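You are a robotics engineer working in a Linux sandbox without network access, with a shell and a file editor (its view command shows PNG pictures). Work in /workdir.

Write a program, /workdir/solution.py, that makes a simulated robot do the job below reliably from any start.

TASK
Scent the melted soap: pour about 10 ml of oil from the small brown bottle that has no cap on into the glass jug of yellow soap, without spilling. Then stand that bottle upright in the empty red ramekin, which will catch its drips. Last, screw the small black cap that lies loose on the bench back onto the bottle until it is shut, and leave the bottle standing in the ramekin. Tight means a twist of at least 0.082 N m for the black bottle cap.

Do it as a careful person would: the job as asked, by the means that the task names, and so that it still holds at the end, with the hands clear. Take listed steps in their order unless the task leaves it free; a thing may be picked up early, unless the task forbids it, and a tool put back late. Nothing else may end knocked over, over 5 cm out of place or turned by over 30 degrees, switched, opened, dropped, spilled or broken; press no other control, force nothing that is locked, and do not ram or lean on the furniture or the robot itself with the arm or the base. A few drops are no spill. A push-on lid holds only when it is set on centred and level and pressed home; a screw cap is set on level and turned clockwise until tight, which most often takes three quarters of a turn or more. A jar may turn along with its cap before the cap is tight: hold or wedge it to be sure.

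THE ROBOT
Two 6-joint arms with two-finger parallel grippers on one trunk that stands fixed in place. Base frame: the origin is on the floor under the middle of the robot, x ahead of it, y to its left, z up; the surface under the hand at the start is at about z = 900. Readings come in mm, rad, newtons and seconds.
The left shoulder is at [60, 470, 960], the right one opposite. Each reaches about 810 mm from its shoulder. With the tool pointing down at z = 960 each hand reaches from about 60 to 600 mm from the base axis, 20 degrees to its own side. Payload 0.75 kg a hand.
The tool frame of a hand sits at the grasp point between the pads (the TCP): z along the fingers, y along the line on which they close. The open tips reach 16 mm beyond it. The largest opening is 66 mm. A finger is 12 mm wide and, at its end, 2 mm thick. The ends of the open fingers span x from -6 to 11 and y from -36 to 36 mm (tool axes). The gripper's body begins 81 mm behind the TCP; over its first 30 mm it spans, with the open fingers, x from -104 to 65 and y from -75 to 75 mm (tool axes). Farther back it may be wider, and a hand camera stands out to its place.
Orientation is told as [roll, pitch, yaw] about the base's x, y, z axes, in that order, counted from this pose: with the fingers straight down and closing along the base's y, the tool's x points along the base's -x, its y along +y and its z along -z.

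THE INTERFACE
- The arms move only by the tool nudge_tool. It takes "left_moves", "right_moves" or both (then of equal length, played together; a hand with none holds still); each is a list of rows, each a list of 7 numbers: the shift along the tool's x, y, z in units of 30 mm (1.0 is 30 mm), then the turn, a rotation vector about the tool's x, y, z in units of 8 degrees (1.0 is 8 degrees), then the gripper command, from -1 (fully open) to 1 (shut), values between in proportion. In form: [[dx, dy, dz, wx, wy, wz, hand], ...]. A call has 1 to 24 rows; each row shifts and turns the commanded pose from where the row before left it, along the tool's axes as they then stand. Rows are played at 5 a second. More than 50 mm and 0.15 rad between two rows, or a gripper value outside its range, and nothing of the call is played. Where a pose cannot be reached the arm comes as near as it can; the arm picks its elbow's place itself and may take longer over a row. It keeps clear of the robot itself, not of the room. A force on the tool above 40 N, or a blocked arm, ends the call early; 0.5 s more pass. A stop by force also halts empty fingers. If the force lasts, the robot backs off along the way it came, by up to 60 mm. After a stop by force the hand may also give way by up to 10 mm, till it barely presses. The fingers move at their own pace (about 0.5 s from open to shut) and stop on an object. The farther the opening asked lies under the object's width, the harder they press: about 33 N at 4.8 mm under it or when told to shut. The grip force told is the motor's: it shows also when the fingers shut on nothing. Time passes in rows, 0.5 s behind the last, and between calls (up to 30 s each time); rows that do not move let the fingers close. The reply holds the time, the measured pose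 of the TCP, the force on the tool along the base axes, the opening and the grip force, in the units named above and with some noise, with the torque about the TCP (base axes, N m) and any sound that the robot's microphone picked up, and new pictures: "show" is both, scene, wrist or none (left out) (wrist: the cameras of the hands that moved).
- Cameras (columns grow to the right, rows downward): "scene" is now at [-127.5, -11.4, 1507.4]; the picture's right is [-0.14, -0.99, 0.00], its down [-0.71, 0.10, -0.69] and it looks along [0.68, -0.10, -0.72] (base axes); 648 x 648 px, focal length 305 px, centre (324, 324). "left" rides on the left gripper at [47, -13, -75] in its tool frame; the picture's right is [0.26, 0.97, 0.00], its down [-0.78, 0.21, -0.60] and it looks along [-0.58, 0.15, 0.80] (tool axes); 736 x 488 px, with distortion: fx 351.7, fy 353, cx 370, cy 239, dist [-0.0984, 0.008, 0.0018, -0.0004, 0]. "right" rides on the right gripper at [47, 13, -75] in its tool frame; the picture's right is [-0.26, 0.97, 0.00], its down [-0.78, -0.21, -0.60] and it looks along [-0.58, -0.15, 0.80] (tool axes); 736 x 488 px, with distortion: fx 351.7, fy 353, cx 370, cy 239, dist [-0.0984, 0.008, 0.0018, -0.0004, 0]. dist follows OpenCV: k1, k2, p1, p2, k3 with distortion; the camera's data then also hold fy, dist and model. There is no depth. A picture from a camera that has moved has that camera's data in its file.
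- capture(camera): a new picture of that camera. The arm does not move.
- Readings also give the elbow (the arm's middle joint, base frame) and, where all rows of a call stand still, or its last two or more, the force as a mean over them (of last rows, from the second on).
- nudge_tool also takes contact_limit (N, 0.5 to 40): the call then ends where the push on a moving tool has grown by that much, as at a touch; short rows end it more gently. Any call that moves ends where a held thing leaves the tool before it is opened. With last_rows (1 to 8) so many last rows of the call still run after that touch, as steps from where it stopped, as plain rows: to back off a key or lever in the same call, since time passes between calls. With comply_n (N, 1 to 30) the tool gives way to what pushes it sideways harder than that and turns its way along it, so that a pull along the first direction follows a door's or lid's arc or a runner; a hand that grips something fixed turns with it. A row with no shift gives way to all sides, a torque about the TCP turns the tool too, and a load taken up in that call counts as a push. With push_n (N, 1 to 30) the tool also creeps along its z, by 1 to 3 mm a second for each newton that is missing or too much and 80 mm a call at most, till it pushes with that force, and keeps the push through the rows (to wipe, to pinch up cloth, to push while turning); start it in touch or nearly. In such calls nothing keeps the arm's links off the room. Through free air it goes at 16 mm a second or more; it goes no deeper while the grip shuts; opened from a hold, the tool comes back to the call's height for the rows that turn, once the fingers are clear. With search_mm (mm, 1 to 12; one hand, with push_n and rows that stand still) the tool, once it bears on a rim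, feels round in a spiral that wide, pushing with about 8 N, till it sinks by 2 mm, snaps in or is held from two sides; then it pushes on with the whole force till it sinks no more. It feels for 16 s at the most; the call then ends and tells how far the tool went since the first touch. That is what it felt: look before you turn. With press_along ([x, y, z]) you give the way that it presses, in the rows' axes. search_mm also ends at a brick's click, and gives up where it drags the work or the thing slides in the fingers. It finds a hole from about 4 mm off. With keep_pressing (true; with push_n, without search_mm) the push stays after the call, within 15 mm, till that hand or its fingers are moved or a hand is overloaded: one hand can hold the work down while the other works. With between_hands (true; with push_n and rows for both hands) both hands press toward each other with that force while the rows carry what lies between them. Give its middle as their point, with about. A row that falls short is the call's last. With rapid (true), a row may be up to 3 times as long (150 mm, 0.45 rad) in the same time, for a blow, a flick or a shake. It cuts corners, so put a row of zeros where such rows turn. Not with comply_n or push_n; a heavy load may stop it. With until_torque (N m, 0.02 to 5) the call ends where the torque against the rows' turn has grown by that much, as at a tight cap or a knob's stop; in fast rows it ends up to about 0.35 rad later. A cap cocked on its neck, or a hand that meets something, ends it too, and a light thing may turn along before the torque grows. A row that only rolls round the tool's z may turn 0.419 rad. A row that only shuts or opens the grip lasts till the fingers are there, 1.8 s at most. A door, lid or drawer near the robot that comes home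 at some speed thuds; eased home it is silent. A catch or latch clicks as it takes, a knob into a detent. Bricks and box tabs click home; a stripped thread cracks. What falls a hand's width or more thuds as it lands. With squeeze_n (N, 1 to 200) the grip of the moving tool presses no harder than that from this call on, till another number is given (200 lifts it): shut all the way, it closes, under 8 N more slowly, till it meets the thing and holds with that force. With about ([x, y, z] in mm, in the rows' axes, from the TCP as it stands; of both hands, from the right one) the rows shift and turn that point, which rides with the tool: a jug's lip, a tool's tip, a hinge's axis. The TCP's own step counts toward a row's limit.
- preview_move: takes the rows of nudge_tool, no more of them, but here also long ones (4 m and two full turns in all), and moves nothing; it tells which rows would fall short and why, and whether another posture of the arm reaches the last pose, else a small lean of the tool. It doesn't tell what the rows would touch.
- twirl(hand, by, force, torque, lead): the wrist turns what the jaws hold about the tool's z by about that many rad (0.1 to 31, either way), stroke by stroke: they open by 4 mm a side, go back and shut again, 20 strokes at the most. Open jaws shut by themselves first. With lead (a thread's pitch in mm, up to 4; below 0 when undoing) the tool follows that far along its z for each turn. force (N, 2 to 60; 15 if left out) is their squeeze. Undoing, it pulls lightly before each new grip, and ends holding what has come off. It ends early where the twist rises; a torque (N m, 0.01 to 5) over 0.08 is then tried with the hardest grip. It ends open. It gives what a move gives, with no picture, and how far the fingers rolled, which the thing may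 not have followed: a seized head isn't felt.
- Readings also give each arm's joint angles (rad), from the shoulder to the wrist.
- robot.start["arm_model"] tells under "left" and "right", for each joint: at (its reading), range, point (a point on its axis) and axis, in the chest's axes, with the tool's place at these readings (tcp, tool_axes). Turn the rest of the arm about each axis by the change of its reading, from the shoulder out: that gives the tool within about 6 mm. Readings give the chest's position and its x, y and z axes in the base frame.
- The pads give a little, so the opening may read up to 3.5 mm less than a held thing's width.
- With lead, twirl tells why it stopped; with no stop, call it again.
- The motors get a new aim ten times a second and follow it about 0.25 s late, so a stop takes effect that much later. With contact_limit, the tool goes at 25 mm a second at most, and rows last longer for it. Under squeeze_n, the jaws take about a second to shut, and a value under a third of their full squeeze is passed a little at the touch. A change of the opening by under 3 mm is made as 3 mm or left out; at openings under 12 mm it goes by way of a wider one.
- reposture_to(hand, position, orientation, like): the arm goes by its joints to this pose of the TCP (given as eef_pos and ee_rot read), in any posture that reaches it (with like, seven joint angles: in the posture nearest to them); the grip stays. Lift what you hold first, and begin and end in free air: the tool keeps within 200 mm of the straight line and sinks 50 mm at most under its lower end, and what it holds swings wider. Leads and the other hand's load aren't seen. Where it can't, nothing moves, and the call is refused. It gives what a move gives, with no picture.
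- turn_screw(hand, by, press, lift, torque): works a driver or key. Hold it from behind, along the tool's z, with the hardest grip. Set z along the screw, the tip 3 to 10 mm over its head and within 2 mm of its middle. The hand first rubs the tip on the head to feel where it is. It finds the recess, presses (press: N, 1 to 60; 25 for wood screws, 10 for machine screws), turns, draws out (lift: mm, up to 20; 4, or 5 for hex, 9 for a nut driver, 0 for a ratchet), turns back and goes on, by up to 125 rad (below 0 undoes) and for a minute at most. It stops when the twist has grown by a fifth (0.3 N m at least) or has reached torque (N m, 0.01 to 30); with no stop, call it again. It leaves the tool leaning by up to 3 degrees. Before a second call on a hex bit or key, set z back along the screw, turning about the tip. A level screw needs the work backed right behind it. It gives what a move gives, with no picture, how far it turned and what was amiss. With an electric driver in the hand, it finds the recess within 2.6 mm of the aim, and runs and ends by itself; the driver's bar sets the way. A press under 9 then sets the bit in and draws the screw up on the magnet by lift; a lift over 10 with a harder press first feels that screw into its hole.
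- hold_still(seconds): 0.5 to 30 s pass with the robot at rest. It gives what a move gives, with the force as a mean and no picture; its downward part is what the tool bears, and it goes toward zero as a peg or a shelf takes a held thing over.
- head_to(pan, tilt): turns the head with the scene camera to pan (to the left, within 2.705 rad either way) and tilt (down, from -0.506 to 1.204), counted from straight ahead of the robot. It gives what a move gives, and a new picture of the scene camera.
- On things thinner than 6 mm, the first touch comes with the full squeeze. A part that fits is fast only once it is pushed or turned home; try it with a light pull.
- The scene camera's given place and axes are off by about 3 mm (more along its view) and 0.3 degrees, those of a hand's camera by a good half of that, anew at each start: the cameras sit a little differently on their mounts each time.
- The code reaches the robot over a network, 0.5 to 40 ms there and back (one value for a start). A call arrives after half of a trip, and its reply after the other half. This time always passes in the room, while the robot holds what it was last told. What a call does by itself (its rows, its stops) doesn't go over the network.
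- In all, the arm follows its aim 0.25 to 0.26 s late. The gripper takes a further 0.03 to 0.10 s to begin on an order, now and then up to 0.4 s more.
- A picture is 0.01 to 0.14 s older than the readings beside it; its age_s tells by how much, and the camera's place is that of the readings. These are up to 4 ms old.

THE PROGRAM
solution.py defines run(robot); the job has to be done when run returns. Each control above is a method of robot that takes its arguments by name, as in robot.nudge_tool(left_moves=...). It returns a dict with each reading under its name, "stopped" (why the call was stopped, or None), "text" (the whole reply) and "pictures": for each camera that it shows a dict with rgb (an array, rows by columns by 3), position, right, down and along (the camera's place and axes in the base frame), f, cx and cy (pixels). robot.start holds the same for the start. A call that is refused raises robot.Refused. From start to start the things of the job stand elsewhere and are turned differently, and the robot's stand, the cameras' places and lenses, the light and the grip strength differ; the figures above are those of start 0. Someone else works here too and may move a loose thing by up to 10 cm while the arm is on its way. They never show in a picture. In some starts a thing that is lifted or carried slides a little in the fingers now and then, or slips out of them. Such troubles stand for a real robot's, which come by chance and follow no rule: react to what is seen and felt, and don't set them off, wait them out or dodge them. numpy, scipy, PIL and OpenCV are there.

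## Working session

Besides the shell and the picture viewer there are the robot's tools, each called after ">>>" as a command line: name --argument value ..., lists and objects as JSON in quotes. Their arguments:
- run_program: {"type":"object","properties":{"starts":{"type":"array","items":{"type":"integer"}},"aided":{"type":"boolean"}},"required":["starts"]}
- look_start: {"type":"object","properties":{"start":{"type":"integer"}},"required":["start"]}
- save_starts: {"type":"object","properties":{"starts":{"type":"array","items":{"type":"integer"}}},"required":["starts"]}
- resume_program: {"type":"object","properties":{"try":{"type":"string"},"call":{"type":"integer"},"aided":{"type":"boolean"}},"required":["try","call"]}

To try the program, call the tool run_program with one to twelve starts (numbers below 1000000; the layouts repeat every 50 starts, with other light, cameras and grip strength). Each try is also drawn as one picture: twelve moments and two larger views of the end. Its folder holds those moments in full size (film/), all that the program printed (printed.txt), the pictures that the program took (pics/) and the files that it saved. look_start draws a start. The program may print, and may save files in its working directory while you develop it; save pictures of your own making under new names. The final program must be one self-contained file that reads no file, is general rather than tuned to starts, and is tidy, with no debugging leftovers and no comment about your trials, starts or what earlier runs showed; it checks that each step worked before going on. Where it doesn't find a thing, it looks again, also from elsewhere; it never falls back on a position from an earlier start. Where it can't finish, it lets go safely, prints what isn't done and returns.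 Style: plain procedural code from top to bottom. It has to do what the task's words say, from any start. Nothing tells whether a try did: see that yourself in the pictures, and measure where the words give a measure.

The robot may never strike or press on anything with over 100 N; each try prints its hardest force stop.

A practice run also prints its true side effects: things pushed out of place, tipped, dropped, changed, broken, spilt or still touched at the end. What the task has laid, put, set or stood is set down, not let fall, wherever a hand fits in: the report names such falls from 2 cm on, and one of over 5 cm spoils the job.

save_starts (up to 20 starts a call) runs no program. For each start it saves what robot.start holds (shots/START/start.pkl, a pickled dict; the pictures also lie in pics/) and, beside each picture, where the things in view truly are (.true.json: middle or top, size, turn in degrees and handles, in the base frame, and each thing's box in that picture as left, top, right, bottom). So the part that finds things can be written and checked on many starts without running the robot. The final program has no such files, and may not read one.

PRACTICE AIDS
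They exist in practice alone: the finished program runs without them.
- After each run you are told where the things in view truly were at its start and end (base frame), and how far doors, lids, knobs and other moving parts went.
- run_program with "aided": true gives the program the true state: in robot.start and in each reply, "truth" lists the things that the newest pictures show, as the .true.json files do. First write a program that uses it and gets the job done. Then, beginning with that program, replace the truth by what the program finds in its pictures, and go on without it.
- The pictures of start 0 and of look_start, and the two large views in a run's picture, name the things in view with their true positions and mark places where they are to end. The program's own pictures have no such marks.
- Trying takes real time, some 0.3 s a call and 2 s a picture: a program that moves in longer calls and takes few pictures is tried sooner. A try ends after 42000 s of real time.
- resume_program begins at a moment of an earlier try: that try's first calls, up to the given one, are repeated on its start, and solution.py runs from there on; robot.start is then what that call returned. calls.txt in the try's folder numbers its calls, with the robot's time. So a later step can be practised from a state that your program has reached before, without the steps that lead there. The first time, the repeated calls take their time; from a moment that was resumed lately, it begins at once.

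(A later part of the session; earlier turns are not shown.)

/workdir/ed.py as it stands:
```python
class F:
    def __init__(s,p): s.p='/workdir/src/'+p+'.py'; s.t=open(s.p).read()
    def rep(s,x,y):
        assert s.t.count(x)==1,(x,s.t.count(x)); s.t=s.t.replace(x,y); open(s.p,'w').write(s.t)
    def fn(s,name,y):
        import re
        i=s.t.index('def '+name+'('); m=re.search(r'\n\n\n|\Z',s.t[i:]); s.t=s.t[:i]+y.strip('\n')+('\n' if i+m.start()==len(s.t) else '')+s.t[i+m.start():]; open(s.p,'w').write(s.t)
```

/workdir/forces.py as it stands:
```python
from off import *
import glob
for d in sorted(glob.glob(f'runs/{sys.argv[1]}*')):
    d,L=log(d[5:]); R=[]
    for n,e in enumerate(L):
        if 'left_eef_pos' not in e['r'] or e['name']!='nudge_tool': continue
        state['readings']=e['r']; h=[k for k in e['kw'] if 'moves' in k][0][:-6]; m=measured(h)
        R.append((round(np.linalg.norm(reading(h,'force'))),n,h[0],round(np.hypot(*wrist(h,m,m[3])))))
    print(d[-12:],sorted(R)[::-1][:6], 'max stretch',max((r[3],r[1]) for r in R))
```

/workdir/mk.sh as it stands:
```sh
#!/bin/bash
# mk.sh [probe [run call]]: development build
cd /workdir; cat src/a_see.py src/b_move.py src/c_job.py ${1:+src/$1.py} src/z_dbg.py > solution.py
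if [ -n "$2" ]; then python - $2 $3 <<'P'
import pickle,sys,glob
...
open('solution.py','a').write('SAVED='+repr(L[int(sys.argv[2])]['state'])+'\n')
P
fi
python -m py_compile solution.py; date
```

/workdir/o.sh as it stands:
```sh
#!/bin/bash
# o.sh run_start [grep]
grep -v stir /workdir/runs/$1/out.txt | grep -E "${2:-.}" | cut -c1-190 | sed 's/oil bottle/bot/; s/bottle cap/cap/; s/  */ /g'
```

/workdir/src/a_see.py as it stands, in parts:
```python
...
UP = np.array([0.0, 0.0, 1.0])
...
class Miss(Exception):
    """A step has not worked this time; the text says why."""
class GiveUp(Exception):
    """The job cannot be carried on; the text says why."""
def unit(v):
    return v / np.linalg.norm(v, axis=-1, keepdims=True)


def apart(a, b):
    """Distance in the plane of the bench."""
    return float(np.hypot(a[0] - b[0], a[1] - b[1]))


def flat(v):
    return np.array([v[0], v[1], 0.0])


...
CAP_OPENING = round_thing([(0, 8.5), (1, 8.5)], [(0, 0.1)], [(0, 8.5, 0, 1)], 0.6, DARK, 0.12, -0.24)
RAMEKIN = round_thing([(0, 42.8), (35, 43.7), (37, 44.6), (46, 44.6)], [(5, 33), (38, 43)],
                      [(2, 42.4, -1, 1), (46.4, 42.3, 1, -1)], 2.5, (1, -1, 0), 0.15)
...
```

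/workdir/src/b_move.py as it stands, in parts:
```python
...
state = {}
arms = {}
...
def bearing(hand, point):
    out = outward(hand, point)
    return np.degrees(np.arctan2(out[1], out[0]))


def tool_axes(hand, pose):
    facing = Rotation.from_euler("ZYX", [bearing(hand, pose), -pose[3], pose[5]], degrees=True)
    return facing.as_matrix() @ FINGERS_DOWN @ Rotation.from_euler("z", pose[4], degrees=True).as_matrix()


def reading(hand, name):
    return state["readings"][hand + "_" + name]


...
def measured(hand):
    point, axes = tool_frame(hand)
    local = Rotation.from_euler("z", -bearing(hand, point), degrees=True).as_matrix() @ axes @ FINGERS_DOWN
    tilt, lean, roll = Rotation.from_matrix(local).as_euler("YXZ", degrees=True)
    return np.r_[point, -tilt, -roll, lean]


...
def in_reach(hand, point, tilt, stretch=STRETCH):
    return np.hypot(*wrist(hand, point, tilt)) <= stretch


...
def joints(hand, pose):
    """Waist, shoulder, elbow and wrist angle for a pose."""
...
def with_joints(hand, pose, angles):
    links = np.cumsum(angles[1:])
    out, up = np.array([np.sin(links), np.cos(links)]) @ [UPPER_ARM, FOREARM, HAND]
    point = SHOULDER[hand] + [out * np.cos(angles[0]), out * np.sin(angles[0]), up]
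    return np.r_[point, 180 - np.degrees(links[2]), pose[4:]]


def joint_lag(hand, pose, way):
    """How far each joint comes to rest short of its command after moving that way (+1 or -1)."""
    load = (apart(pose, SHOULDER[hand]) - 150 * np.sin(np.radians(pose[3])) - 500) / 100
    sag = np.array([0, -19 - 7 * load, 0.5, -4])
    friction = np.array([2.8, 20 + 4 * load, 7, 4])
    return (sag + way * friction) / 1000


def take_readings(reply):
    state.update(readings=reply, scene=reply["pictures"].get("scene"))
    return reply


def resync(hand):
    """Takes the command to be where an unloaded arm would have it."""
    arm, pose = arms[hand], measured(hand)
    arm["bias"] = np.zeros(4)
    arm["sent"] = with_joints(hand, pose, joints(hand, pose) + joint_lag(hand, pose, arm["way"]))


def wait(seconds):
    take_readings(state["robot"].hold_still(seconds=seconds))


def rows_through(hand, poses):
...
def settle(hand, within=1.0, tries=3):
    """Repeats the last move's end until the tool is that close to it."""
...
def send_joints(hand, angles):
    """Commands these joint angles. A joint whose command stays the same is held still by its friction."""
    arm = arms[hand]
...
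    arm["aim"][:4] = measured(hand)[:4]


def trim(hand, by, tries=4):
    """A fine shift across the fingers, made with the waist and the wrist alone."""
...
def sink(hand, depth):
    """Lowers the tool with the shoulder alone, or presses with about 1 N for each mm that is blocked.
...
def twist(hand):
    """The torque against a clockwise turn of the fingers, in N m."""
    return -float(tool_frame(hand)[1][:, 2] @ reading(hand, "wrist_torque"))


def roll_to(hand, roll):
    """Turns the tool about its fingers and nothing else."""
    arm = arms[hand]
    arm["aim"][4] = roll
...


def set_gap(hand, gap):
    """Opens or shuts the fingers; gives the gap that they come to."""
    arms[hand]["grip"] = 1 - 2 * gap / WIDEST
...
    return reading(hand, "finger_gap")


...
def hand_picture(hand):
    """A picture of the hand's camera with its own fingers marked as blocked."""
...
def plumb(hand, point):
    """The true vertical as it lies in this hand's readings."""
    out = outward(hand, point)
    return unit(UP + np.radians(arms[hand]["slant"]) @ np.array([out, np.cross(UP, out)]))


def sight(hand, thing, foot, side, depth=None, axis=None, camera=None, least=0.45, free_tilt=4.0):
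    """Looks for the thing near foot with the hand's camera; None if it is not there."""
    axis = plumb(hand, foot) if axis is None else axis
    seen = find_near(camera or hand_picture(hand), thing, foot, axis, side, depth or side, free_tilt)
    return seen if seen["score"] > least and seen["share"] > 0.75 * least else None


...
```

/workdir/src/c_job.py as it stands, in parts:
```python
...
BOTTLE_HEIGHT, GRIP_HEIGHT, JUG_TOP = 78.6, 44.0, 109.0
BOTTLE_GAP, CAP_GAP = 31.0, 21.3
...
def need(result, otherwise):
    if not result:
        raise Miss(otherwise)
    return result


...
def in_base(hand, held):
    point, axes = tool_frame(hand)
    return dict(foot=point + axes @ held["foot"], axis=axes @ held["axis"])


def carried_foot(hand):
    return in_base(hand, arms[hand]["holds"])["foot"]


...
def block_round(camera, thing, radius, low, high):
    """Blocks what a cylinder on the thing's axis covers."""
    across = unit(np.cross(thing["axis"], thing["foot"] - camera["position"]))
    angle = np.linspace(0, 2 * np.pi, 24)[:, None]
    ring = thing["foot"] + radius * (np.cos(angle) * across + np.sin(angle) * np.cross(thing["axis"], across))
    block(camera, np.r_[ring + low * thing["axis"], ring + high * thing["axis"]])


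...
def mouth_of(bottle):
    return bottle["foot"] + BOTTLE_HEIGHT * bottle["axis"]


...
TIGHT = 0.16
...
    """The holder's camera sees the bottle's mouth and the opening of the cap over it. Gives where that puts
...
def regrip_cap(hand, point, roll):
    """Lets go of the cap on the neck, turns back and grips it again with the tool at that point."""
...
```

```bash
cd /workdir && for s in 0 2 7 8 12 43; do echo $s $(./o.sh 036_start$s 'sunk' | sed 's/ sunk//; s/wiggled/w/' | tr '\n' ';'); done; python - <<'P'
from ed import F
c=F('c_job'); b=F('b_move')
b.rep('STRETCH = 590.0\n','STRETCH, FULL_STRETCH = 570.0, 590.0\n')
b.rep('while not in_reach(hand, above, tilt):','while not in_reach(hand, above, tilt, FULL_STRETCH):')
i=b.t.index('def play('); j=b.t.index('def wait('); b.rep(b.t[i:j],'')
b.fn('rows_through','''def rows_through(hand, poses):
    """The rows of one call that lead through these poses, each with the number of poses that it leaves behind."""
    arm, rows, passed = arms[hand], [], []
    for number, pose in enumerate(poses):
        start, change = arm["sent"], pose - arm["sent"]
        count = int(max(np.linalg.norm(change[:3]) / 45, (np.linalg.norm(change[3:])
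                        + abs(bearing(hand, pose) - bearing(hand, start))) / 8.4)) + 1
        for k in range(1, min(count, 24 - len(rows)) + 1):
            target, axes = start + change * k / count, tool_axes(hand, arm["sent"])
            turn = Rotation.from_matrix(axes.T @ tool_axes(hand, target)).as_rotvec(degrees=True)
            rows.append(np.r_[axes.T @ (target - arm["sent"])[:3] / 30, turn / 8, arm["grip"]].tolist())
            passed.append(number + (k == count))
            arm["sent"] = target
    return rows, passed


def play(hand, poses):
    """Commands one hand through these poses; it is a miss if it is stopped. With the arm stretched out,
    the joints' friction alone can stop it by force, so it then goes on for as long as it gets ahead."""
    arm, stuck = arms[hand], 0
    while poses:
        before, (rows, passed) = measured(hand), rows_through(hand, poses)
        reply = take_readings(state["robot"].nudge_tool(**{hand + "_moves": rows}))
        pose, last = measured(hand), len(rows)
        if reply["stopped"]:
            arm["sent"], row = pose, re.search(r"row (\\d+)", reply["stopped"])
            stuck += 1 if np.linalg.norm(pose - before) > 3 else 5
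            if not row or "force" not in reply["stopped"] or in_reach(hand, pose, pose[3], 520) or stuck > 9:
                arm.update(aim=pose.copy(), bias=np.zeros(4))
                raise Miss(reply["stopped"])
            poses = poses[min(([0] + passed)[int(row[1]) - 1], len(poses) - 1):]
        else:
            poses = poses[passed[-1]:]
            if "out of reach" in reply["text"] and not poses:
                resync(hand)''')
b.rep('        pose, last = measured(hand), len(rows)\n','        pose = measured(hand)\n')
b.rep('play(hand, rows_through(hand, poses + poses[-1:]))','play(hand, poses + poses[-1:])')
b.rep('play(hand, rows_through(hand, [with_joints(hand, arm["sent"], angles)] * 2))','play(hand, [with_joints(hand, arm["sent"], angles)] * 2)')
b.rep('play(hand, rows_through(hand, [np.r_[arm["sent"][:4], roll, arm["sent"][5]]] * 2))','play(hand, [np.r_[arm["sent"][:4], roll, arm["sent"][5]]] * 2)')
b.rep('play(hand, [[0, 0, 0, 0, 0, 0, arms[hand]["grip"]]] * 3)','play(hand, [arms[hand]["sent"]] * 3)')
b.rep('np.linalg.norm((pose - aim)[:3]) < 12:','np.linalg.norm((pose - aim)[:3]) < 25:')
b.rep('''def relax(hand):''','''def hover_at(hand, low, high):
    """Brings the tool to between these heights with the shoulder alone."""
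    arm = arms[hand]
    for _ in range(9):
        pose, way = measured(hand), arm["way"].copy()
        if low < pose[2] < high:
            return
        way[1] = 1 if pose[2] > low else -1
        slack = 0.5 * (joint_lag(hand, pose, way) - joint_lag(hand, pose, arm["way"]))
        arm["way"] = way
        send_joints(hand, joints(hand, arm["sent"]) + slack + [0, 0.007 * way[1], 0, 0])


def relax(hand):''')
a=F('a_see'); a.rep('import time\n','import re\nimport time\n')
c.rep('(tilt, 16, STRETCH - 14)','(tilt, 16, STRETCH)')
c.rep('[(70, 24, STRETCH - 10), (74, 24, STRETCH), (80, 32, STRETCH)]','[(70, 24, STRETCH), (74, 28, STRETCH), (78, 32, FULL_STRETCH)]')
c.fn('regrip_cap','''def regrip_cap(hand, point, roll):
    """Lets go of the cap on the neck, turns back and grips it again with the tool at that point."""
    for deeper in (0, 2, 3):
        set_gap(hand, 31)
        roll_to(hand, roll)
        hover_at(hand, point[2] - 4.5 - deeper / 2, point[2] + 1.5 - deeper)
        if apart(point, measured(hand)) > 1.2:
            trim(hand, flat(point - measured(hand)[:3]), 3)
        if measured(hand)[2] < point[2] + 3 and abs(set_gap(hand, 0) - CAP_GAP) < 2:
            return
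    raise GiveUp("the fingers lost the cap on the neck")


def turn_cap(hand, roll):
    """Turns the cap to that roll; False if the fingers came off it."""
    try:
        roll_to(hand, roll)
    except Miss:
        return False
    return reading(hand, "finger_gap") > CAP_GAP - 2''')
c.rep('''        roll_to(hand, roll)
        if len(free) > 3 and twist(hand) > np.median(free) + TIGHT - 0.04:''','''        if not turn_cap(hand, roll):
            roll = middle + 45
        elif len(free) > 3 and twist(hand) > np.median(free) + TIGHT - 0.04:''')
c.rep('for gap, side in ((28, 36), (13, 8)):','for gap, side in ((28, 36), (15, 8)):')
c.fn('sight_mouth','''def sight_mouth(hand, holder, held):
    """The holder's camera sees the bottle's mouth and the opening of the cap over it. Gives where that puts
    the mouth in the readings of the cap's hand, and the line of sight, along which that is less sure."""
    for _ in range(3):
        camera, bottle = hand_picture(holder), in_base(holder, held)
        block_round(camera, bottle, 8.3, 60, BOTTLE_HEIGHT)
        line = unit(mouth_of(bottle) - camera["position"])
        mouth = mouth_of(bottle) + LIP_ROUNDING * (line - bottle["axis"])
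        seen = sight(holder, CAP_OPENING, mouth + 12 * UP, 12, 16, bottle["axis"], camera, 0.9, 3)
        if seen:
            straighten = Rotation.from_rotvec(np.cross(plumb(holder, mouth), UP))
            return carried_foot(hand) + straighten.apply(mouth - seen["foot"]), straighten.apply(line)
        sink(hand, -6)
    raise Miss("the cap's opening is not seen over the neck")''')
c.rep('LIP_ROUNDING = 1.5','LIP_ROUNDING = 1.6')
c.rep('''        if side:
            seen = need(sight(hand, RAMEKIN, seen''','''        if side:
            settle(hand, 3, 2)
            seen = need(sight(hand, RAMEKIN, seen''')
P
./mk.sh
```

```text
0 0 0 2.7; w [-1.5 3. 0.2]; 0 0 -7.9;
2 0 0 -8.4;
7 0 0 0.4; w [-2.3 2.2 0.1]; 0 0 -1.9; w [ 1.7 -3.2 -3.4];
8 0 0 -0.4; w [ 2.3 -1.6 -8.9];
12 0 0 1.8; w [0.5 2.1 0.2]; 0 0 -10.1;
43 0 0 2.0; w [-0.4 -1.7 -8.4];
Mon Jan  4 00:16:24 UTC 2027
```

>>> run_program --starts '[9,8,14,15,16,32]' --aided true

```text
start 9: the program ran to its end; ended at 351 s after 315 calls; force stops 0; side effects: none; picture: runs/037_start9/film.png
truly, at the start (base frame, mm): lemongrass oil bottle middle [497.0, -138.0, 939.0], turned -100.0 degrees; glass measuring jug middle [704.0, -173.0, 954.0], turned 112.0 degrees; ramekin middle [559.0, 20.0, 923.0], turned -106.0 degrees; microwave time dial middle [629.0, 513.0, 1046.0], turned to 0.0 degrees (shut 0.0, open 330.0); microwave start button middle [640.0, 492.0, 946.0], slid to -0.0 (shut 0.0, open 2.0); microwave stop button middle [636.0, 536.0, 946.0], slid to -0.0 (shut 0.0, open 2.0); black bottle cap middle [595.0, -295.0, 908.0], turned -84.0 degrees; kitchen scale tare button middle [569.0, 215.0, 919.0], slid to -0.0 (shut 0.0, open 2.0); microwave door middle [632.0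, 744.0, 1041.0], turned to 0.0 degrees (shut 0.0, open 100.0)
truly, at the end (base frame, mm): lemongrass oil bottle middle [562.0, 23.0, 947.0], turned -80.0 degrees; glass measuring jug middle [704.0, -173.0, 954.0], turned 112.0 degrees; ramekin middle [563.0, 16.0, 923.0], turned -115.0 degrees; microwave time dial middle [629.0, 513.0, 1046.0], turned to 0.0 degrees (shut 0.0, open 330.0); microwave start button middle [640.0, 492.0, 946.0], slid to -0.0 (shut 0.0, open 2.0); microwave stop button middle [636.0, 536.0, 946.0], slid to -0.0 (shut 0.0, open 2.0); kitchen scale tare button middle [569.0, 215.0, 919.0], slid to -0.0 (shut 0.0, open 2.0); soap mould middle [664.0, -434.0, 914.0], turned -84.0 degrees; microwave door middle [632.0, 744.0, 1041.0], turned to 0.0 degrees (shut 0.0, open 100.0)
truly, parts that move: microwave time dial turns from 0 (shut) to 330 (open) degrees: 0 at the start, 0 to 0 on the way, 0 at the end; microwave start button slides from 0 (shut) to 2 (open) mm: -0 at the start, -0 to -0 on the way, -0 at the end; microwave stop button slides from 0 (shut) to 2 (open) mm: -0 at the start, -0 to -0 on the way, -0 at the end; kitchen scale tare button slides from 0 (shut) to 2 (open) mm: -0 at the start, -0 to -0 on the way, -0 at the end; microwave door turns from 0 (shut) to 100 (open) degrees: 0 at the start, 0 to 0 on the way, 0 at the end; spray button slides from 0 (shut) to 6 (open) mm: -0 at the start, -0 to -0 on the way, -0 at the end
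   poured 81.0 6 89.9 70.0 oil bottle@79 [ 696. -107. 1065.] y163 t89 z1045
   closed 0.0 true [  0.    3.  -13.3] t5/5 dyaw155
Done: the soap is scented and the shut bottle stands in the ramekin.

start 8: the program ran to its end; ended at 356 s after 315 calls; force stops 0; side effects: none; picture: runs/037_start8/film.png
truly, at the start (base frame, mm): lemongrass oil bottle middle [419.0, -154.0, 939.0], turned -14.0 degrees; glass measuring jug middle [645.0, -72.0, 954.0], turned 107.0 degrees; ramekin middle [525.0, 222.0, 923.0], turned -57.0 degrees; black bottle cap middle [525.0, -184.0, 908.0], turned -90.0 degrees; microwave time dial middle [634.0, 618.0, 1046.0], turned to 0.0 degrees (shut 0.0, open 330.0); microwave start button middle [643.0, 596.0, 946.0], slid to -0.0 (shut 0.0, open 2.0); kitchen scale middle [632.0, 381.0, 909.0], turned -90.0 degrees; soap mould middle [580.0, -329.0, 914.0], turned -90.0 degrees; microwave stop button middle [643.0, 640.0, 946.0], slid to -0.0 (shut 0.0, open 2.0)
truly, at the end (base frame, mm): lemongrass oil bottle middle [526.0, 231.0, 947.0], turned 28.0 degrees; glass measuring jug middle [645.0, -72.0, 954.0], turned 107.0 degrees; ramekin middle [522.0, 224.0, 923.0], turned -41.0 degrees; soap mould middle [581.0, -454.0, 914.0], turned -90.0 degrees; black bottle cap middle [526.0, 231.0, 982.0], turned 92.0 degrees; microwave time dial middle [634.0, 618.0, 1046.0], turned to 0.0 degrees (shut 0.0, open 330.0); soap mould middle [580.0, -329.0, 914.0], turned -90.0 degrees; microwave start button middle [643.0, 596.0, 946.0], slid to -0.0 (shut 0.0, open 2.0); kitchen scale middle [632.0, 381.0, 909.0], turned -90.0 degrees; soap mould middle [681.0, -454.0, 914.0], turned -90.0 degrees
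truly, parts that move: microwave time dial turns from 0 (shut) to 330 (open) degrees: 0 at the start, 0 to 0 on the way, 0 at the end; microwave start button slides from 0 (shut) to 2 (open) mm: -0 at the start, -0 to -0 on the way, -0 at the end; microwave stop button slides from 0 (shut) to 2 (open) mm: -0 at the start, -0 to -0 on the way, -0 at the end; spray button slides from 0 (shut) to 6 (open) mm: -0 at the start, -0 to -0 on the way, -0 at the end; kitchen scale tare button slides from 0 (shut) to 2 (open) mm: -0 at the start, -0 to -0 on the way, -0 at the end
   poured 79.5 6 88.4 69.0 oil bottle@77 [ 638.  -16. 1067.] y-39 t89 z1049
   closed -1.0 true [ -1.    0.  -12.3] t2/2 dyaw63
Done: the soap is scented and the shut bottle stands in the ramekin.

start 14: the program ran to its end; ended at 354 s after 334 calls; force stops 0; side effects: none; picture: runs/037_start14/film.png
truly, at the start (base frame, mm): lemongrass oil bottle middle [464.0, -57.0, 939.0], turned 104.0 degrees; glass measuring jug middle [627.0, -37.0, 954.0], turned 108.0 degrees; ramekin middle [379.0, 101.0, 923.0], turned -82.0 degrees; kitchen scale tare button middle [518.0, 359.0, 919.0], slid to -0.0 (shut 0.0, open 2.0); microwave time dial middle [598.0, 653.0, 1046.0], turned to 0.0 degrees (shut 0.0, open 330.0); soap mould middle [574.0, -420.0, 914.0], turned -88.0 degrees; kitchen scale middle [602.0, 417.0, 909.0], turned -88.0 degrees; microwave start button middle [607.0, 631.0, 946.0], slid to -0.0 (shut 0.0, open 2.0); soap mould middle [570.0, -295.0, 914.0], turned -88.0 degrees; microwave stop button middle [606.0, 675.0, 946.0], slid to -0.0 (shut 0.0, open 2.0)
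truly, at the end (base frame, mm): lemongrass oil bottle middle [365.0, 113.0, 947.0], turned 139.0 degrees; glass measuring jug middle [627.0, -37.0, 954.0], turned 108.0 degrees; ramekin middle [374.0, 102.0, 923.0], turned -72.0 degrees; kitchen scale tare button middle [518.0, 359.0, 919.0], slid to -0.0 (shut 0.0, open 2.0); soap mould middle [574.0, -420.0, 914.0], turned -88.0 degrees; microwave time dial middle [598.0, 653.0, 1046.0], turned to 0.0 degrees (shut 0.0, open 330.0); kitchen scale middle [602.0, 417.0, 909.0], turned -88.0 degrees; soap mould middle [570.0, -295.0, 914.0], turned -88.0 degrees; black bottle cap middle [365.0, 113.0, 982.0], turned 75.0 degrees; microwave start button middle [607.0, 631.0, 946.0], slid to -0.0 (shut 0.0, open 2.0); microwave stop button middle [606.0, 675.0, 946.0], slid to -0.0 (shut 0.0, open 2.0); soap mould middle [674.0, -417.0, 914.0], turned -88.0 degrees
truly, parts that move: kitchen scale tare button slides from 0 (shut) to 2 (open) mm: -0 at the start, -0 to -0 on the way, -0 at the end; microwave time dial turns from 0 (shut) to 330 (open) degrees: 0 at the start, 0 to 0 on the way, 0 at the end; microwave start button slides from 0 (shut) to 2 (open) mm: -0 at the start, -0 to -0 on the way, -0 at the end; microwave stop button slides from 0 (shut) to 2 (open) mm: -0 at the start, -0 to -0 on the way, -0 at the end; spray button slides from 0 (shut) to 6 (open) mm: -0 at the start, -0 to -0 on the way, -0 at the end
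   poured 84.0 7 93.1 72.0 oil bottle@85 [ 603.   30. 1066.] y-7 t91 z1043
   closed 0.0 true [  0.   -1.  -12.3] t1/1 dyaw-64
Done: the soap is scented and the shut bottle stands in the ramekin.

start 15: the program ran to its end; ended at 314 s after 277 calls; force stops 0; side effects: none; picture: runs/037_start15/film.png
truly, at the start (base frame, mm): lemongrass oil bottle middle [408.0, -118.0, 939.0], turned 175.0 degrees; glass measuring jug middle [675.0, -169.0, 954.0], turned 101.0 degrees; ramekin middle [479.0, 137.0, 923.0], turned 52.0 degrees; black bottle cap middle [544.0, -268.0, 908.0], turned -96.0 degrees
truly, at the end (base frame, mm): lemongrass oil bottle middle [475.0, 143.0, 947.0], turned -132.0 degrees; glass measuring jug middle [675.0, -169.0, 954.0], turned 101.0 degrees; ramekin middle [480.0, 138.0, 923.0], turned 65.0 degrees; soap mould middle [572.0, -542.0, 914.0], turned -96.0 degrees; soap mould middle [584.0, -418.0, 914.0], turned -96.0 degrees; black bottle cap middle [475.0, 143.0, 982.0], turned 122.0 degrees; soap mould middle [671.0, -552.0, 914.0], turned -96.0 degrees
truly, parts that move: kitchen scale tare button slides from 0 (shut) to 2 (open) mm: -0 at the start, -0 to -0 on the way, -0 at the end; spray button slides from 0 (shut) to 6 (open) mm: -0 at the start, -0 to -0 on the way, -0 at the end
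   poured 81.0 7 89.9 60.0 oil bottle@80 [ 676. -108. 1066.] y162 t90 z1048
   closed 1.0 true [  0.    1.  -12.3] t2/2 dyaw-106
Done: the soap is scented and the shut bottle stands in the ramekin.

start 16: the program ran to its end; ended at 321 s after 284 calls; force stops 0; side effects: none; picture: runs/037_start16/film.png
truly, at the start (base frame, mm): lemongrass oil bottle middle [363.0, -44.0, 939.0], turned -156.0 degrees; glass measuring jug middle [649.0, -133.0, 954.0], turned 105.0 degrees; ramekin middle [362.0, 115.0, 923.0], turned 85.0 degrees; microwave time dial middle [653.0, 557.0, 1046.0], turned to 0.0 degrees (shut 0.0, open 330.0); black bottle cap middle [526.0, -242.0, 908.0], turned -91.0 degrees; microwave start button middle [662.0, 535.0, 946.0], slid to -0.0 (shut 0.0, open 2.0); microwave stop button middle [663.0, 579.0, 946.0], slid to -0.0 (shut 0.0, open 2.0)
truly, at the end (base frame, mm): lemongrass oil bottle middle [368.0, 122.0, 947.0], turned -158.0 degrees; glass measuring jug middle [649.0, -133.0, 954.0], turned 105.0 degrees; ramekin middle [365.0, 111.0, 923.0], turned 86.0 degrees; soap mould middle [576.0, -513.0, 914.0], turned -91.0 degrees; soap mould middle [579.0, -388.0, 914.0], turned -91.0 degrees; microwave time dial middle [653.0, 557.0, 1046.0], turned to 0.0 degrees (shut 0.0, open 330.0); black bottle cap middle [368.0, 122.0, 982.0], turned 67.0 degrees; microwave start button middle [662.0, 535.0, 946.0], slid to -0.0 (shut 0.0, open 2.0); microwave stop button middle [663.0, 579.0, 946.0], slid to -0.0 (shut 0.0, open 2.0); soap mould middle [676.0, -515.0, 914.0], turned -91.0 degrees
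truly, parts that move: microwave time dial turns from 0 (shut) to 330 (open) degrees: 0 at the start, 0 to 0 on the way, 0 at the end; microwave start button slides from 0 (shut) to 2 (open) mm: -0 at the start, -0 to -0 on the way, -0 at the end; microwave stop button slides from 0 (shut) to 2 (open) mm: -0 at the start, -0 to -0 on the way, -0 at the end; kitchen scale tare button slides from 0 (shut) to 2 (open) mm: -0 at the start, -0 to -0 on the way, -0 at the end; spray button slides from 0 (shut) to 6 (open) mm: -0 at the start, -0 to -0 on the way, -0 at the end
   poured 82.5 7 91.7 62.0 oil bottle@83 [ 646.  -76. 1066.] y166 t91 z1045
   closed -1.0 true [ -1.    0.  -12.3] t2/2 dyaw-135
Done: the soap is scented and the shut bottle stands in the ramekin.

start 32: the program ran to its end; ended at 340 s after 299 calls; force stops 0; side effects: none; picture: runs/037_start32/film.png
truly, at the start (base frame, mm): lemongrass oil bottle middle [464.0, 37.0, 939.0], turned 90.0 degrees; glass measuring jug middle [664.0, 61.0, 954.0], turned 113.0 degrees; ramekin middle [530.0, 271.0, 923.0], turned 9.0 degrees; kitchen scale tare button middle [519.0, 445.0, 919.0], slid to -0.0 (shut 0.0, open 2.0); kitchen scale middle [598.0, 510.0, 909.0], turned -83.0 degrees; microwave time dial middle [572.0, 745.0, 1046.0], turned to 0.0 degrees (shut 0.0, open 330.0); microwave start button middle [584.0, 725.0, 946.0], slid to -0.0 (shut 0.0, open 2.0); soap mould middle [645.0, -325.0, 914.0], turned -83.0 degrees
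truly, at the end (base frame, mm): lemongrass oil bottle middle [529.0, 266.0, 947.0], turned 118.0 degrees; glass measuring jug middle [664.0, 61.0, 954.0], turned 113.0 degrees; ramekin middle [526.0, 264.0, 923.0], turned 10.0 degrees; black bottle cap middle [529.0, 266.0, 982.0], turned 91.0 degrees; kitchen scale middle [598.0, 510.0, 909.0], turned -83.0 degrees; soap mould middle [645.0, -325.0, 914.0], turned -83.0 degrees
truly, parts that move: kitchen scale tare button slides from 0 (shut) to 2 (open) mm: -0 at the start, -0 to -0 on the way, -0 at the end; microwave time dial turns from 0 (shut) to 330 (open) degrees: 0 at the start, 0 to 0 on the way, 0 at the end; microwave start button slides from 0 (shut) to 2 (open) mm: -0 at the start, -0 to -0 on the way, -0 at the end; spray button slides from 0 (shut) to 6 (open) mm: -0 at the start, -0 to -0 on the way, -0 at the end; on key of the thermometer slides from 0 (shut) to 2 (open) mm: -0 at the start, -0 to -0 on the way, -0 at the end
   poured 81.0 6 89.7 70.0 oil bottle@77 [ 657.   38. 1066.] y-167 t90 z1047
   closed -1.0 true [  0.    0.  -12.3] t0/0 dyaw-26
Done: the soap is scented and the shut bottle stands in the ramekin.
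```

View /workdir/runs/037_start14/film.png

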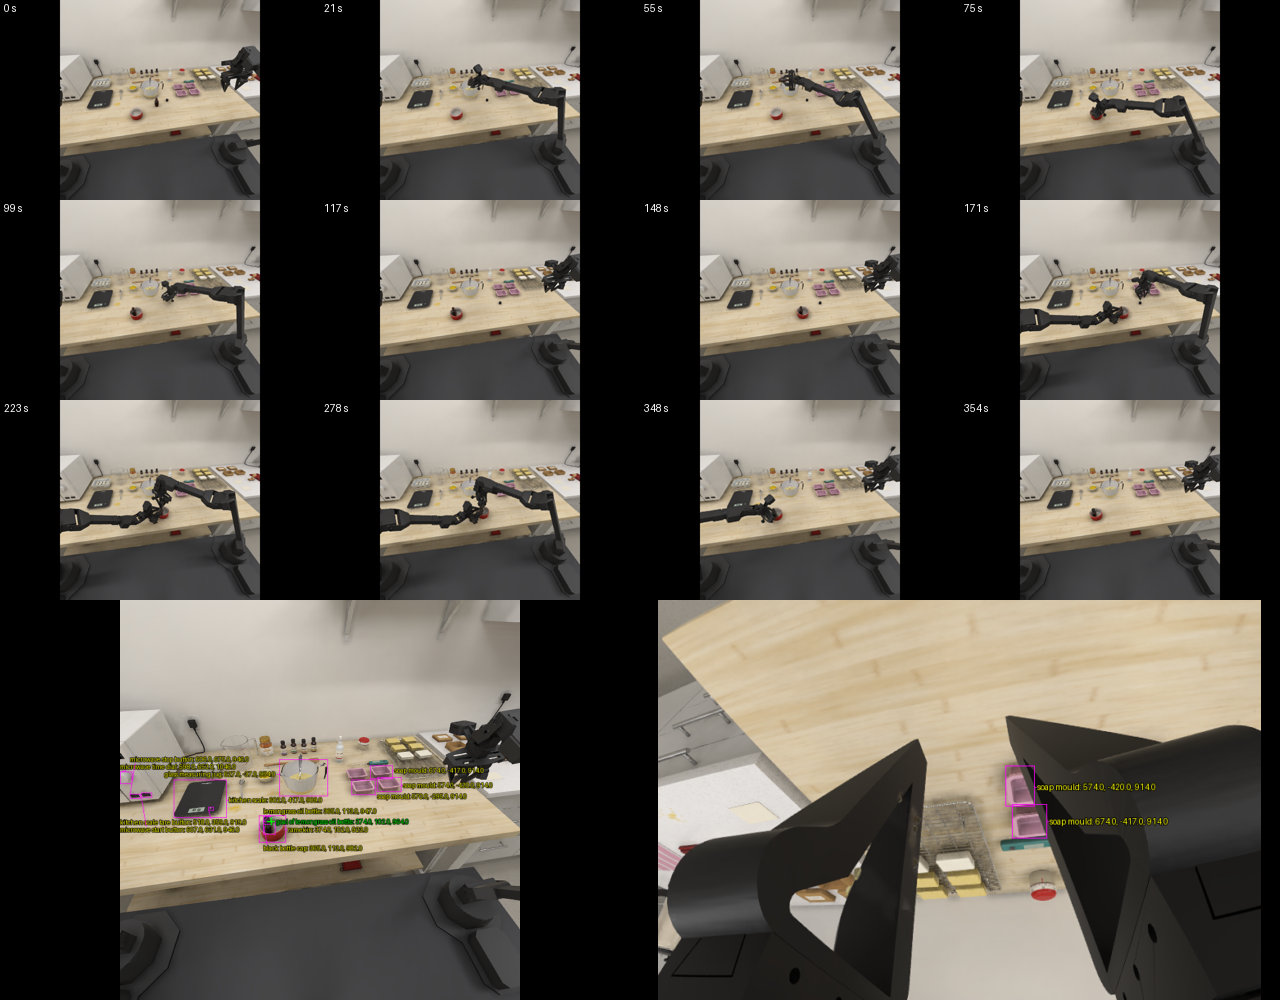

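```bash
cd /workdir && cat > sum.sh <<'P'
#!/bin/bash
# sum.sh RUN: one line of the cap stage per start
for d in runs/$1_*; do s=${d#runs/}; echo ${s#*start}: $(./o.sh $s 'sunk|firm' | sed 's/ sunk wiggled .* \(.*\)\]/w\1/; s/ sunk//; s/firm/f/; s/\.0 / /' | tr '\n' ';'); done
P
chmod +x sum.sh; ./sum.sh 037; python forces.py 037 | cut -c1-110; ls runs/037_start14/film
```

```text
14: 0 0 0.9;w-2.8; 0 0 -0.6;w-4.2; f 435 0.216 0.071; f 440 0.192 0.071; f 445 0.479 0.071;
15: 0 0 -9.4; f 440 0.169 0.051; f 445 0.186 0.051; f 450 0.205 0.051; f 455 0.229 0.051;
16: 0 0 -1.0;w-5.5; f 445 0.21 0.076; f 450 0.224 0.076; f 455 0.299 0.076;
32: 0 0 -1.5;w-6.5; f 440 0.236 0.078; f 445 0.397 0.078;
8: 0 0 -1.0;w-7.6; f 450 0.228 0.075; f 455 0.349 0.075;
9: 0 0 -1.6;w-6.4; f 455 0.212 0.078; f 460 0.229 0.078; f 465 0.429 0.078;
/037_start14 [(32, 305, 'r', 587), (32, 89, 'r', 547), (31, 48, 'r', 565), (31, 24, 'r', 565), (31, 19, 'r', 5
/037_start15 [(32, 248, 'r', 586), (31, 81, 'r', 572), (31, 22, 'r', 568), (30, 84, 'r', 554), (28, 168, 'r', 
/037_start16 [(30, 255, 'r', 588), (28, 168, 'r', 561), (28, 87, 'r', 543), (27, 254, 'r', 576), (27, 170, 'r'
/037_start32 [(33, 116, 'r', 561), (33, 114, 'r', 562), (31, 81, 'l', 551), (31, 19, 'l', 566), (29, 267, 'r',
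s/037_start8 [(33, 283, 'r', 578), (32, 60, 'r', 571), (32, 36, 'r', 571), (32, 23, 'r', 568), (31, 72, 'r', 5
s/037_start9 [(34, 286, 'r', 589), (32, 83, 'r', 552), (32, 54, 'r', 570), (31, 21, 'r', 565), (30, 23, 'r', 5
00_0s.png
01_21s.png
02_55s.png
03_75s.png
04_99s.png
05_117s.png
06_148s.png
07_171s.png
08_223s.png
09_278s.png
10_348s.png
11_354s.png
```

```bash
cd /workdir && cat mk.sh && wc -l src/*.py && cat src/a_see.py
```

```text
#!/bin/bash
# mk.sh [probe [run call]]: development build
cd /workdir; cat src/a_see.py src/b_move.py src/c_job.py ${1:+src/$1.py} src/z_dbg.py > solution.py
if [ -n "$2" ]; then python - $2 $3 <<'P'
import pickle,sys,glob
L=pickle.load(open(sorted(glob.glob(f'runs/{sys.argv[1]}*'))[0]+'/log.pkl','rb'))
open('solution.py','a').write('SAVED='+repr(L[int(sys.argv[2])]['state'])+'\n')
P
fi
python -m py_compile solution.py; date
  213 src/a_see.py
  331 src/b_move.py
  677 src/c_job.py
  278 src/c_old.py
    1 src/nopour.py
   18 src/p1.py
   13 src/p2.py
   24 src/p3.py
   13 src/p4.py
   14 src/p5.py
    6 src/p6.py
    8 src/p7.py
   12 src/p8.py
    4 src/p9.py
   83 src/z_dbg.py
 1695 total
"""Pour oil into the soap, stand the bottle in the ramekin and screw its cap on.

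Lengths are in mm and angles in degrees unless they are joint angles (rad).
"""
import re
import time

import cv2
import numpy as np
from scipy.spatial.transform import Rotation

UP = np.array([0.0, 0.0, 1.0])
BENCH = 900.0


class Miss(Exception):
    """A step has not worked this time; the text says why."""


class GiveUp(Exception):
    """The job cannot be carried on; the text says why."""


def unit(v):
    return v / np.linalg.norm(v, axis=-1, keepdims=True)


def apart(a, b):
    """Distance in the plane of the bench."""
    return float(np.hypot(a[0] - b[0], a[1] - b[1]))


def flat(v):
    return np.array([v[0], v[1], 0.0])


# ---------------------------------------------------------------- seeing
# Every thing of the job is round. It is found by laying its outline on the picture.

def round_thing(profile, spans, rims, step, colour, contrast, floor=-9.0):
    """profile: (height, radius); spans: heights whose sides show well;
    rims: (height, radius, 1 top, -1 bottom or 0 a whole ring, 1 outer arc or -1 the arc across an opening);
    colour: weights of red, green and blue that make the thing stand out by about contrast;
    floor: whatever has less of that colour counts as the same background."""
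    heights, radii = np.array(profile, float).T
    h = np.concatenate([np.linspace(a, b, int((b - a) / step) + 2) for a, b in spans])
    slope = (np.interp(h + 0.3, heights, radii) - np.interp(h - 0.3, heights, radii)) / 0.6
    return dict(side=np.c_[h, np.interp(h, heights, radii), slope], rims=rims, step=step,
                profile=profile, middle=(h.min() + h.max()) / 2,
                colour=np.array(colour, np.float32), contrast=contrast, floor=floor)


DARK = (-1 / 3, -1 / 3, -1 / 3)
BOTTLE_PROFILE = [(0, 14.5), (2, 16.3), (49, 16.3), (52.3, 15.4), (62.5, 7.8), (78.6, 7.65)]
NECK_SPANS = [(54, 60.5), (66.5, 68.5), (76.5, 77.3)]
MOUTH = (78.5, 7.3, 1, 1)
BOTTLE = round_thing(BOTTLE_PROFILE, [(4, 48)] + NECK_SPANS, [(1, 15, -1, 1), MOUTH], 1.5, DARK, 0.3)
BOTTLE_TOP = round_thing(BOTTLE_PROFILE, [(44, 48)] + NECK_SPANS, [MOUTH], 0.6, DARK, 0.25)
BOTTLE_FROM_ABOVE = round_thing(BOTTLE_PROFILE, [(51.5, 52)], [(51.5, 15.5, 0, 1)], 1.0, (1.1, -1.6, 0.35), 0.06)
CAP = round_thing([(0, 11), (16, 11)], [(1.5, 14)], [(0, 11, -1, 1), (15.8, 10.6, 1, 1)], 1.0, DARK, 0.4)
CAP_OPENING = round_thing([(0, 8.5), (1, 8.5)], [(0, 0.1)], [(0, 8.5, 0, 1)], 0.6, DARK, 0.12, -0.24)
RAMEKIN = round_thing([(0, 42.8), (35, 43.7), (37, 44.6), (46, 44.6)], [(5, 33), (38, 43)],
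                      [(2, 42.4, -1, 1), (46.4, 42.3, 1, -1)], 2.5, (1, -1, 0), 0.15)
RAMEKIN_RIM = round_thing(RAMEKIN["profile"], [(43, 43.5)], [(45, 44.6, 1, 1)], 2.0, (1, -2, 1), 0.1)
JUG = round_thing([(0, 58), (109, 75)], [(30, 104)], [(26, 62, -1, 1), (107, 75, 1, 1)], 4.0,
                  (-0.42, -0.42, 1.08), 0.08)


def capped_bottle(proud):
    """The bottle with its cap standing that much higher than a shut one."""
    profile = BOTTLE_PROFILE[:-1] + [(66 + proud, 7.8), (66.3 + proud, 11), (82.3 + proud, 11)]
    spans = [(44, 48), (54, 60.5), (68 + proud, 80 + proud)]
    return round_thing(profile, spans, [(82.1 + proud, 10.6, 1, 1)], 1.0, DARK, 0.3)


def project(camera, points):
    """Pixels of points given in the base frame."""
    axes = np.array([camera["right"], camera["down"], camera["along"]], float)
    q = (np.asarray(points, float) - camera["position"]) @ axes.T
    depth = np.maximum(q[..., 2], 1.0)
    x, y = np.clip(q[..., 0] / depth, -1.7, 1.7), np.clip(q[..., 1] / depth, -1.7, 1.7)
    if "dist" in camera:
        k1, k2, p1, p2, k3 = camera["dist"]
        s = x * x + y * y
        gain = 1 + s * (k1 + s * (k2 + s * k3))
        x, y = (x * gain + 2 * p1 * x * y + p2 * (s + 2 * x * x),
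                y * gain + 2 * p2 * x * y + p1 * (s + 2 * y * y))
    return np.stack([camera["f"] * x + camera["cx"], camera.get("fy", camera["f"]) * y + camera["cy"]], -1) - 0.5


def sample(camera, image, points):
    """Values of a one-channel image where the points show; NaN outside it."""
    pixels = project(camera, points).astype(np.float32)
    row = pixels.reshape(-1, 2)
    grid = np.r_[row, np.zeros((-len(row) % 512, 2), np.float32)].reshape(-1, 512, 2)
    values = cv2.remap(image, grid, None, cv2.INTER_LINEAR, borderValue=np.nan)
    return values.ravel()[:len(row)].reshape(pixels.shape[:-1])


def tint(camera, thing):
    """How much of the thing's colour each pixel has, whatever the light; NaN where the view is blocked."""
    rgb = cv2.GaussianBlur(camera["rgb"].astype(np.float32), (0, 0), 0.7)
    light = np.float32(np.percentile(rgb[::4, ::4].mean(-1), 80))
    image = np.maximum(rgb @ thing["colour"] / light, thing["floor"])
    if "blocked" in camera:
        image[camera["blocked"] > 0] = np.nan
    return image


def block(camera, points):
    """Marks the part of the picture that the hull of these points covers as not to be used."""
    mask = camera.setdefault("blocked", np.zeros(camera["rgb"].shape[:2], np.uint8))
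    hull = cv2.convexHull(project(camera, points).astype(np.int32))
    cv2.fillConvexPoly(mask, hull, 1)
    cv2.polylines(mask, [hull], True, 1, 5)


def outline(camera, thing, foot, axis):
    """Points of the thing's outline as this camera sees it, with their outward normals."""
    offset = camera["position"] - foot
    eye = offset @ axis
    distance = np.linalg.norm(offset - eye * axis)
    near = (offset - eye * axis) / distance
    across = np.cross(axis, near)
    h, r, slope = thing["side"].T
    cos = (r - slope * (h - eye)) / distance
    h, r, slope, cos = (v[np.abs(cos) < 0.8, None] for v in (h, r, slope, cos))
    points, normals = [], []
    for sign in (-1, 1):
        out = cos * near + sign * np.sqrt(1 - cos * cos) * across
        points.append(foot + h * axis + r * out)
        normals.append(unit(out - slope * axis))
    for h, r, end, arc in thing["rims"]:
        angle = np.arange(0, 2 * np.pi, thing["step"] / r)[:, None]
        shows = (np.cos(angle[:, 0]) - r / distance) * np.sign((h - eye) * end) * arc > 0.25
        out = (np.cos(angle) * near + np.sin(angle) * across)[shows | (end == 0)]
        rim = foot + h * axis + r * out
        normal = unit(np.cross(np.cross(axis, out), rim - camera["position"]))
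        points.append(rim)
        normals.append(normal * np.sign(np.sum(normal * (arc * out + end * axis), 1))[:, None])
    return np.concatenate(points), np.concatenate(normals)


def best_shift(camera, image, thing, foot, axis, shifts, gap):
    """The shifted place at which the outline parts the thing's colour from the rest best."""
    points, normals = outline(camera, thing, foot, axis)
    every = max(1, len(points) // 70)
    points, normals = points[::every] + shifts[:, None], gap * normals[::every]
    step = sample(camera, image, points - normals) - sample(camera, image, points + normals)
    seen = np.maximum(np.isfinite(step).sum(1), 0.6 * len(normals))
    score = np.nansum(np.clip(step / thing["contrast"], -1, 1), 1) / seen
    return foot + shifts[score.argmax()], float(score.max())


def fit_edges(camera, image, thing, foot, axis, free_tilt, free_height=30.0):
    """Draws the outline onto the nearest edges. Gives foot, axis and the share of it that fits."""
    middle = foot + axis * thing["middle"]
    middle0, axis0 = middle, axis
    prior = 1 / np.array([30, 30, free_height] + [np.radians(free_tilt)] * 3)
    pixel = np.linalg.norm(middle - camera["position"]) / camera["f"]
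    for reach in (3, 2, 1.5, 1, 1):
        points, normals = outline(camera, thing, middle - axis * thing["middle"], axis)
        reach = max(reach * thing["step"] ** 0.5, 2.5 * pixel)
        t = np.arange(-reach - 2 * pixel, reach + 2 * pixel, pixel / 2)
        values = sample(camera, image, points[:, None] + t[:, None] * normals[:, None])
        drop, t = values[:, :-6] - values[:, 6:], t[3:-3]
        seen = np.isfinite(drop).all(1)
        drop = np.nan_to_num(drop)
        at, row = np.clip(drop.argmax(1), 1, len(t) - 2), np.arange(len(points))
        before, peak, after = drop[row, at - 1], drop[row, at], drop[row, at + 1]
        edge = t[at] + pixel / 4 * np.clip((before - after) / np.minimum(before - 2 * peak + after, -1e-6), -2, 2)
        found = seen & (peak > thing["contrast"] / 3)
        design = np.c_[normals, np.cross(points - middle, normals)]
        pull = np.r_[middle0 - middle, np.cross(axis, axis0)]
        change = np.zeros(6)
        for scale in (reach / 2, reach / 4, pixel):
            weight = found / (1 + ((edge - design @ change) / max(scale, pixel)) ** 2) / (3 * pixel)
            change = np.linalg.lstsq(np.r_[design * weight[:, None], np.diag(prior)],
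                                     np.r_[edge * weight, pull * prior], rcond=None)[0]
        middle, axis = middle + change[:3], unit(axis + np.cross(change[3:], axis))
    fits = found & (np.abs(edge - design @ change) < max(0.4 * thing["step"], 0.5, 1.2 * pixel))
    return middle - axis * thing["middle"], axis, fits.sum() / max(seen.sum(), 0.5 * len(points))


def find_near(camera, thing, foot, axis=UP, side=10.0, depth=10.0, free_tilt=4.0):
    """The thing within side of the line of sight to where it is expected, and depth along it."""
    image = tint(camera, thing)
    sight = unit(foot + axis * thing["middle"] - camera["position"])
    right = unit(np.cross(sight, camera["down"]))
    step = max(2.0, thing["step"])
    sideways = np.linspace(-side, side, 2 * int(side / step) + 1)
    grid = np.meshgrid(sideways, sideways, np.linspace(-depth, depth, 2 * int(depth / 8) + 1))
    shifts = np.stack(grid, -1).reshape(-1, 3) @ np.array([right, np.cross(sight, right), sight])
    middle, places = foot + axis * thing["middle"], []
    for lean in 5.0 * np.arange(-(free_tilt // 4), free_tilt // 4 + 1):
        leaning = Rotation.from_rotvec(lean * sight, degrees=True).apply(axis)
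        places.append(best_shift(camera, image, thing, middle - leaning * thing["middle"], leaning, shifts,
                                 0.75 * step) + (leaning, abs(lean)))
    foot, score, axis, _ = max(places, key=lambda place: place[1] - 0.01 * place[3])
    foot, axis, share = fit_edges(camera, image, thing, foot, axis, free_tilt)
    return dict(foot=foot, axis=axis, score=score, share=share)


def find_on_bench(camera, thing, middle=(550.0, -60.0), half=(270.0, 480.0)):
    """The place on this part of the bench that looks most like the thing, as score and foot."""
    image = tint(camera, thing)
    tile = np.arange(-28.0, 29.0, 4.0)
    shifts = np.stack(np.meshgrid(tile, tile, [0.0]), -1).reshape(-1, 3)
    gap = 1.2 * (np.linalg.norm(camera["position"] - [500, 0, BENCH]) / camera["f"])
    xs, ys = (middle[k] + np.arange(-half[k], half[k] + 1, 60.0) for k in (0, 1))
    foot, score = max((best_shift(camera, image, thing, np.array([x, y, BENCH]), UP, shifts, gap)
                       for x in xs for y in ys), key=lambda place: place[1])
    return score, fit_edges(camera, image, thing, foot, UP, 0.01, 0.01)[0]
```

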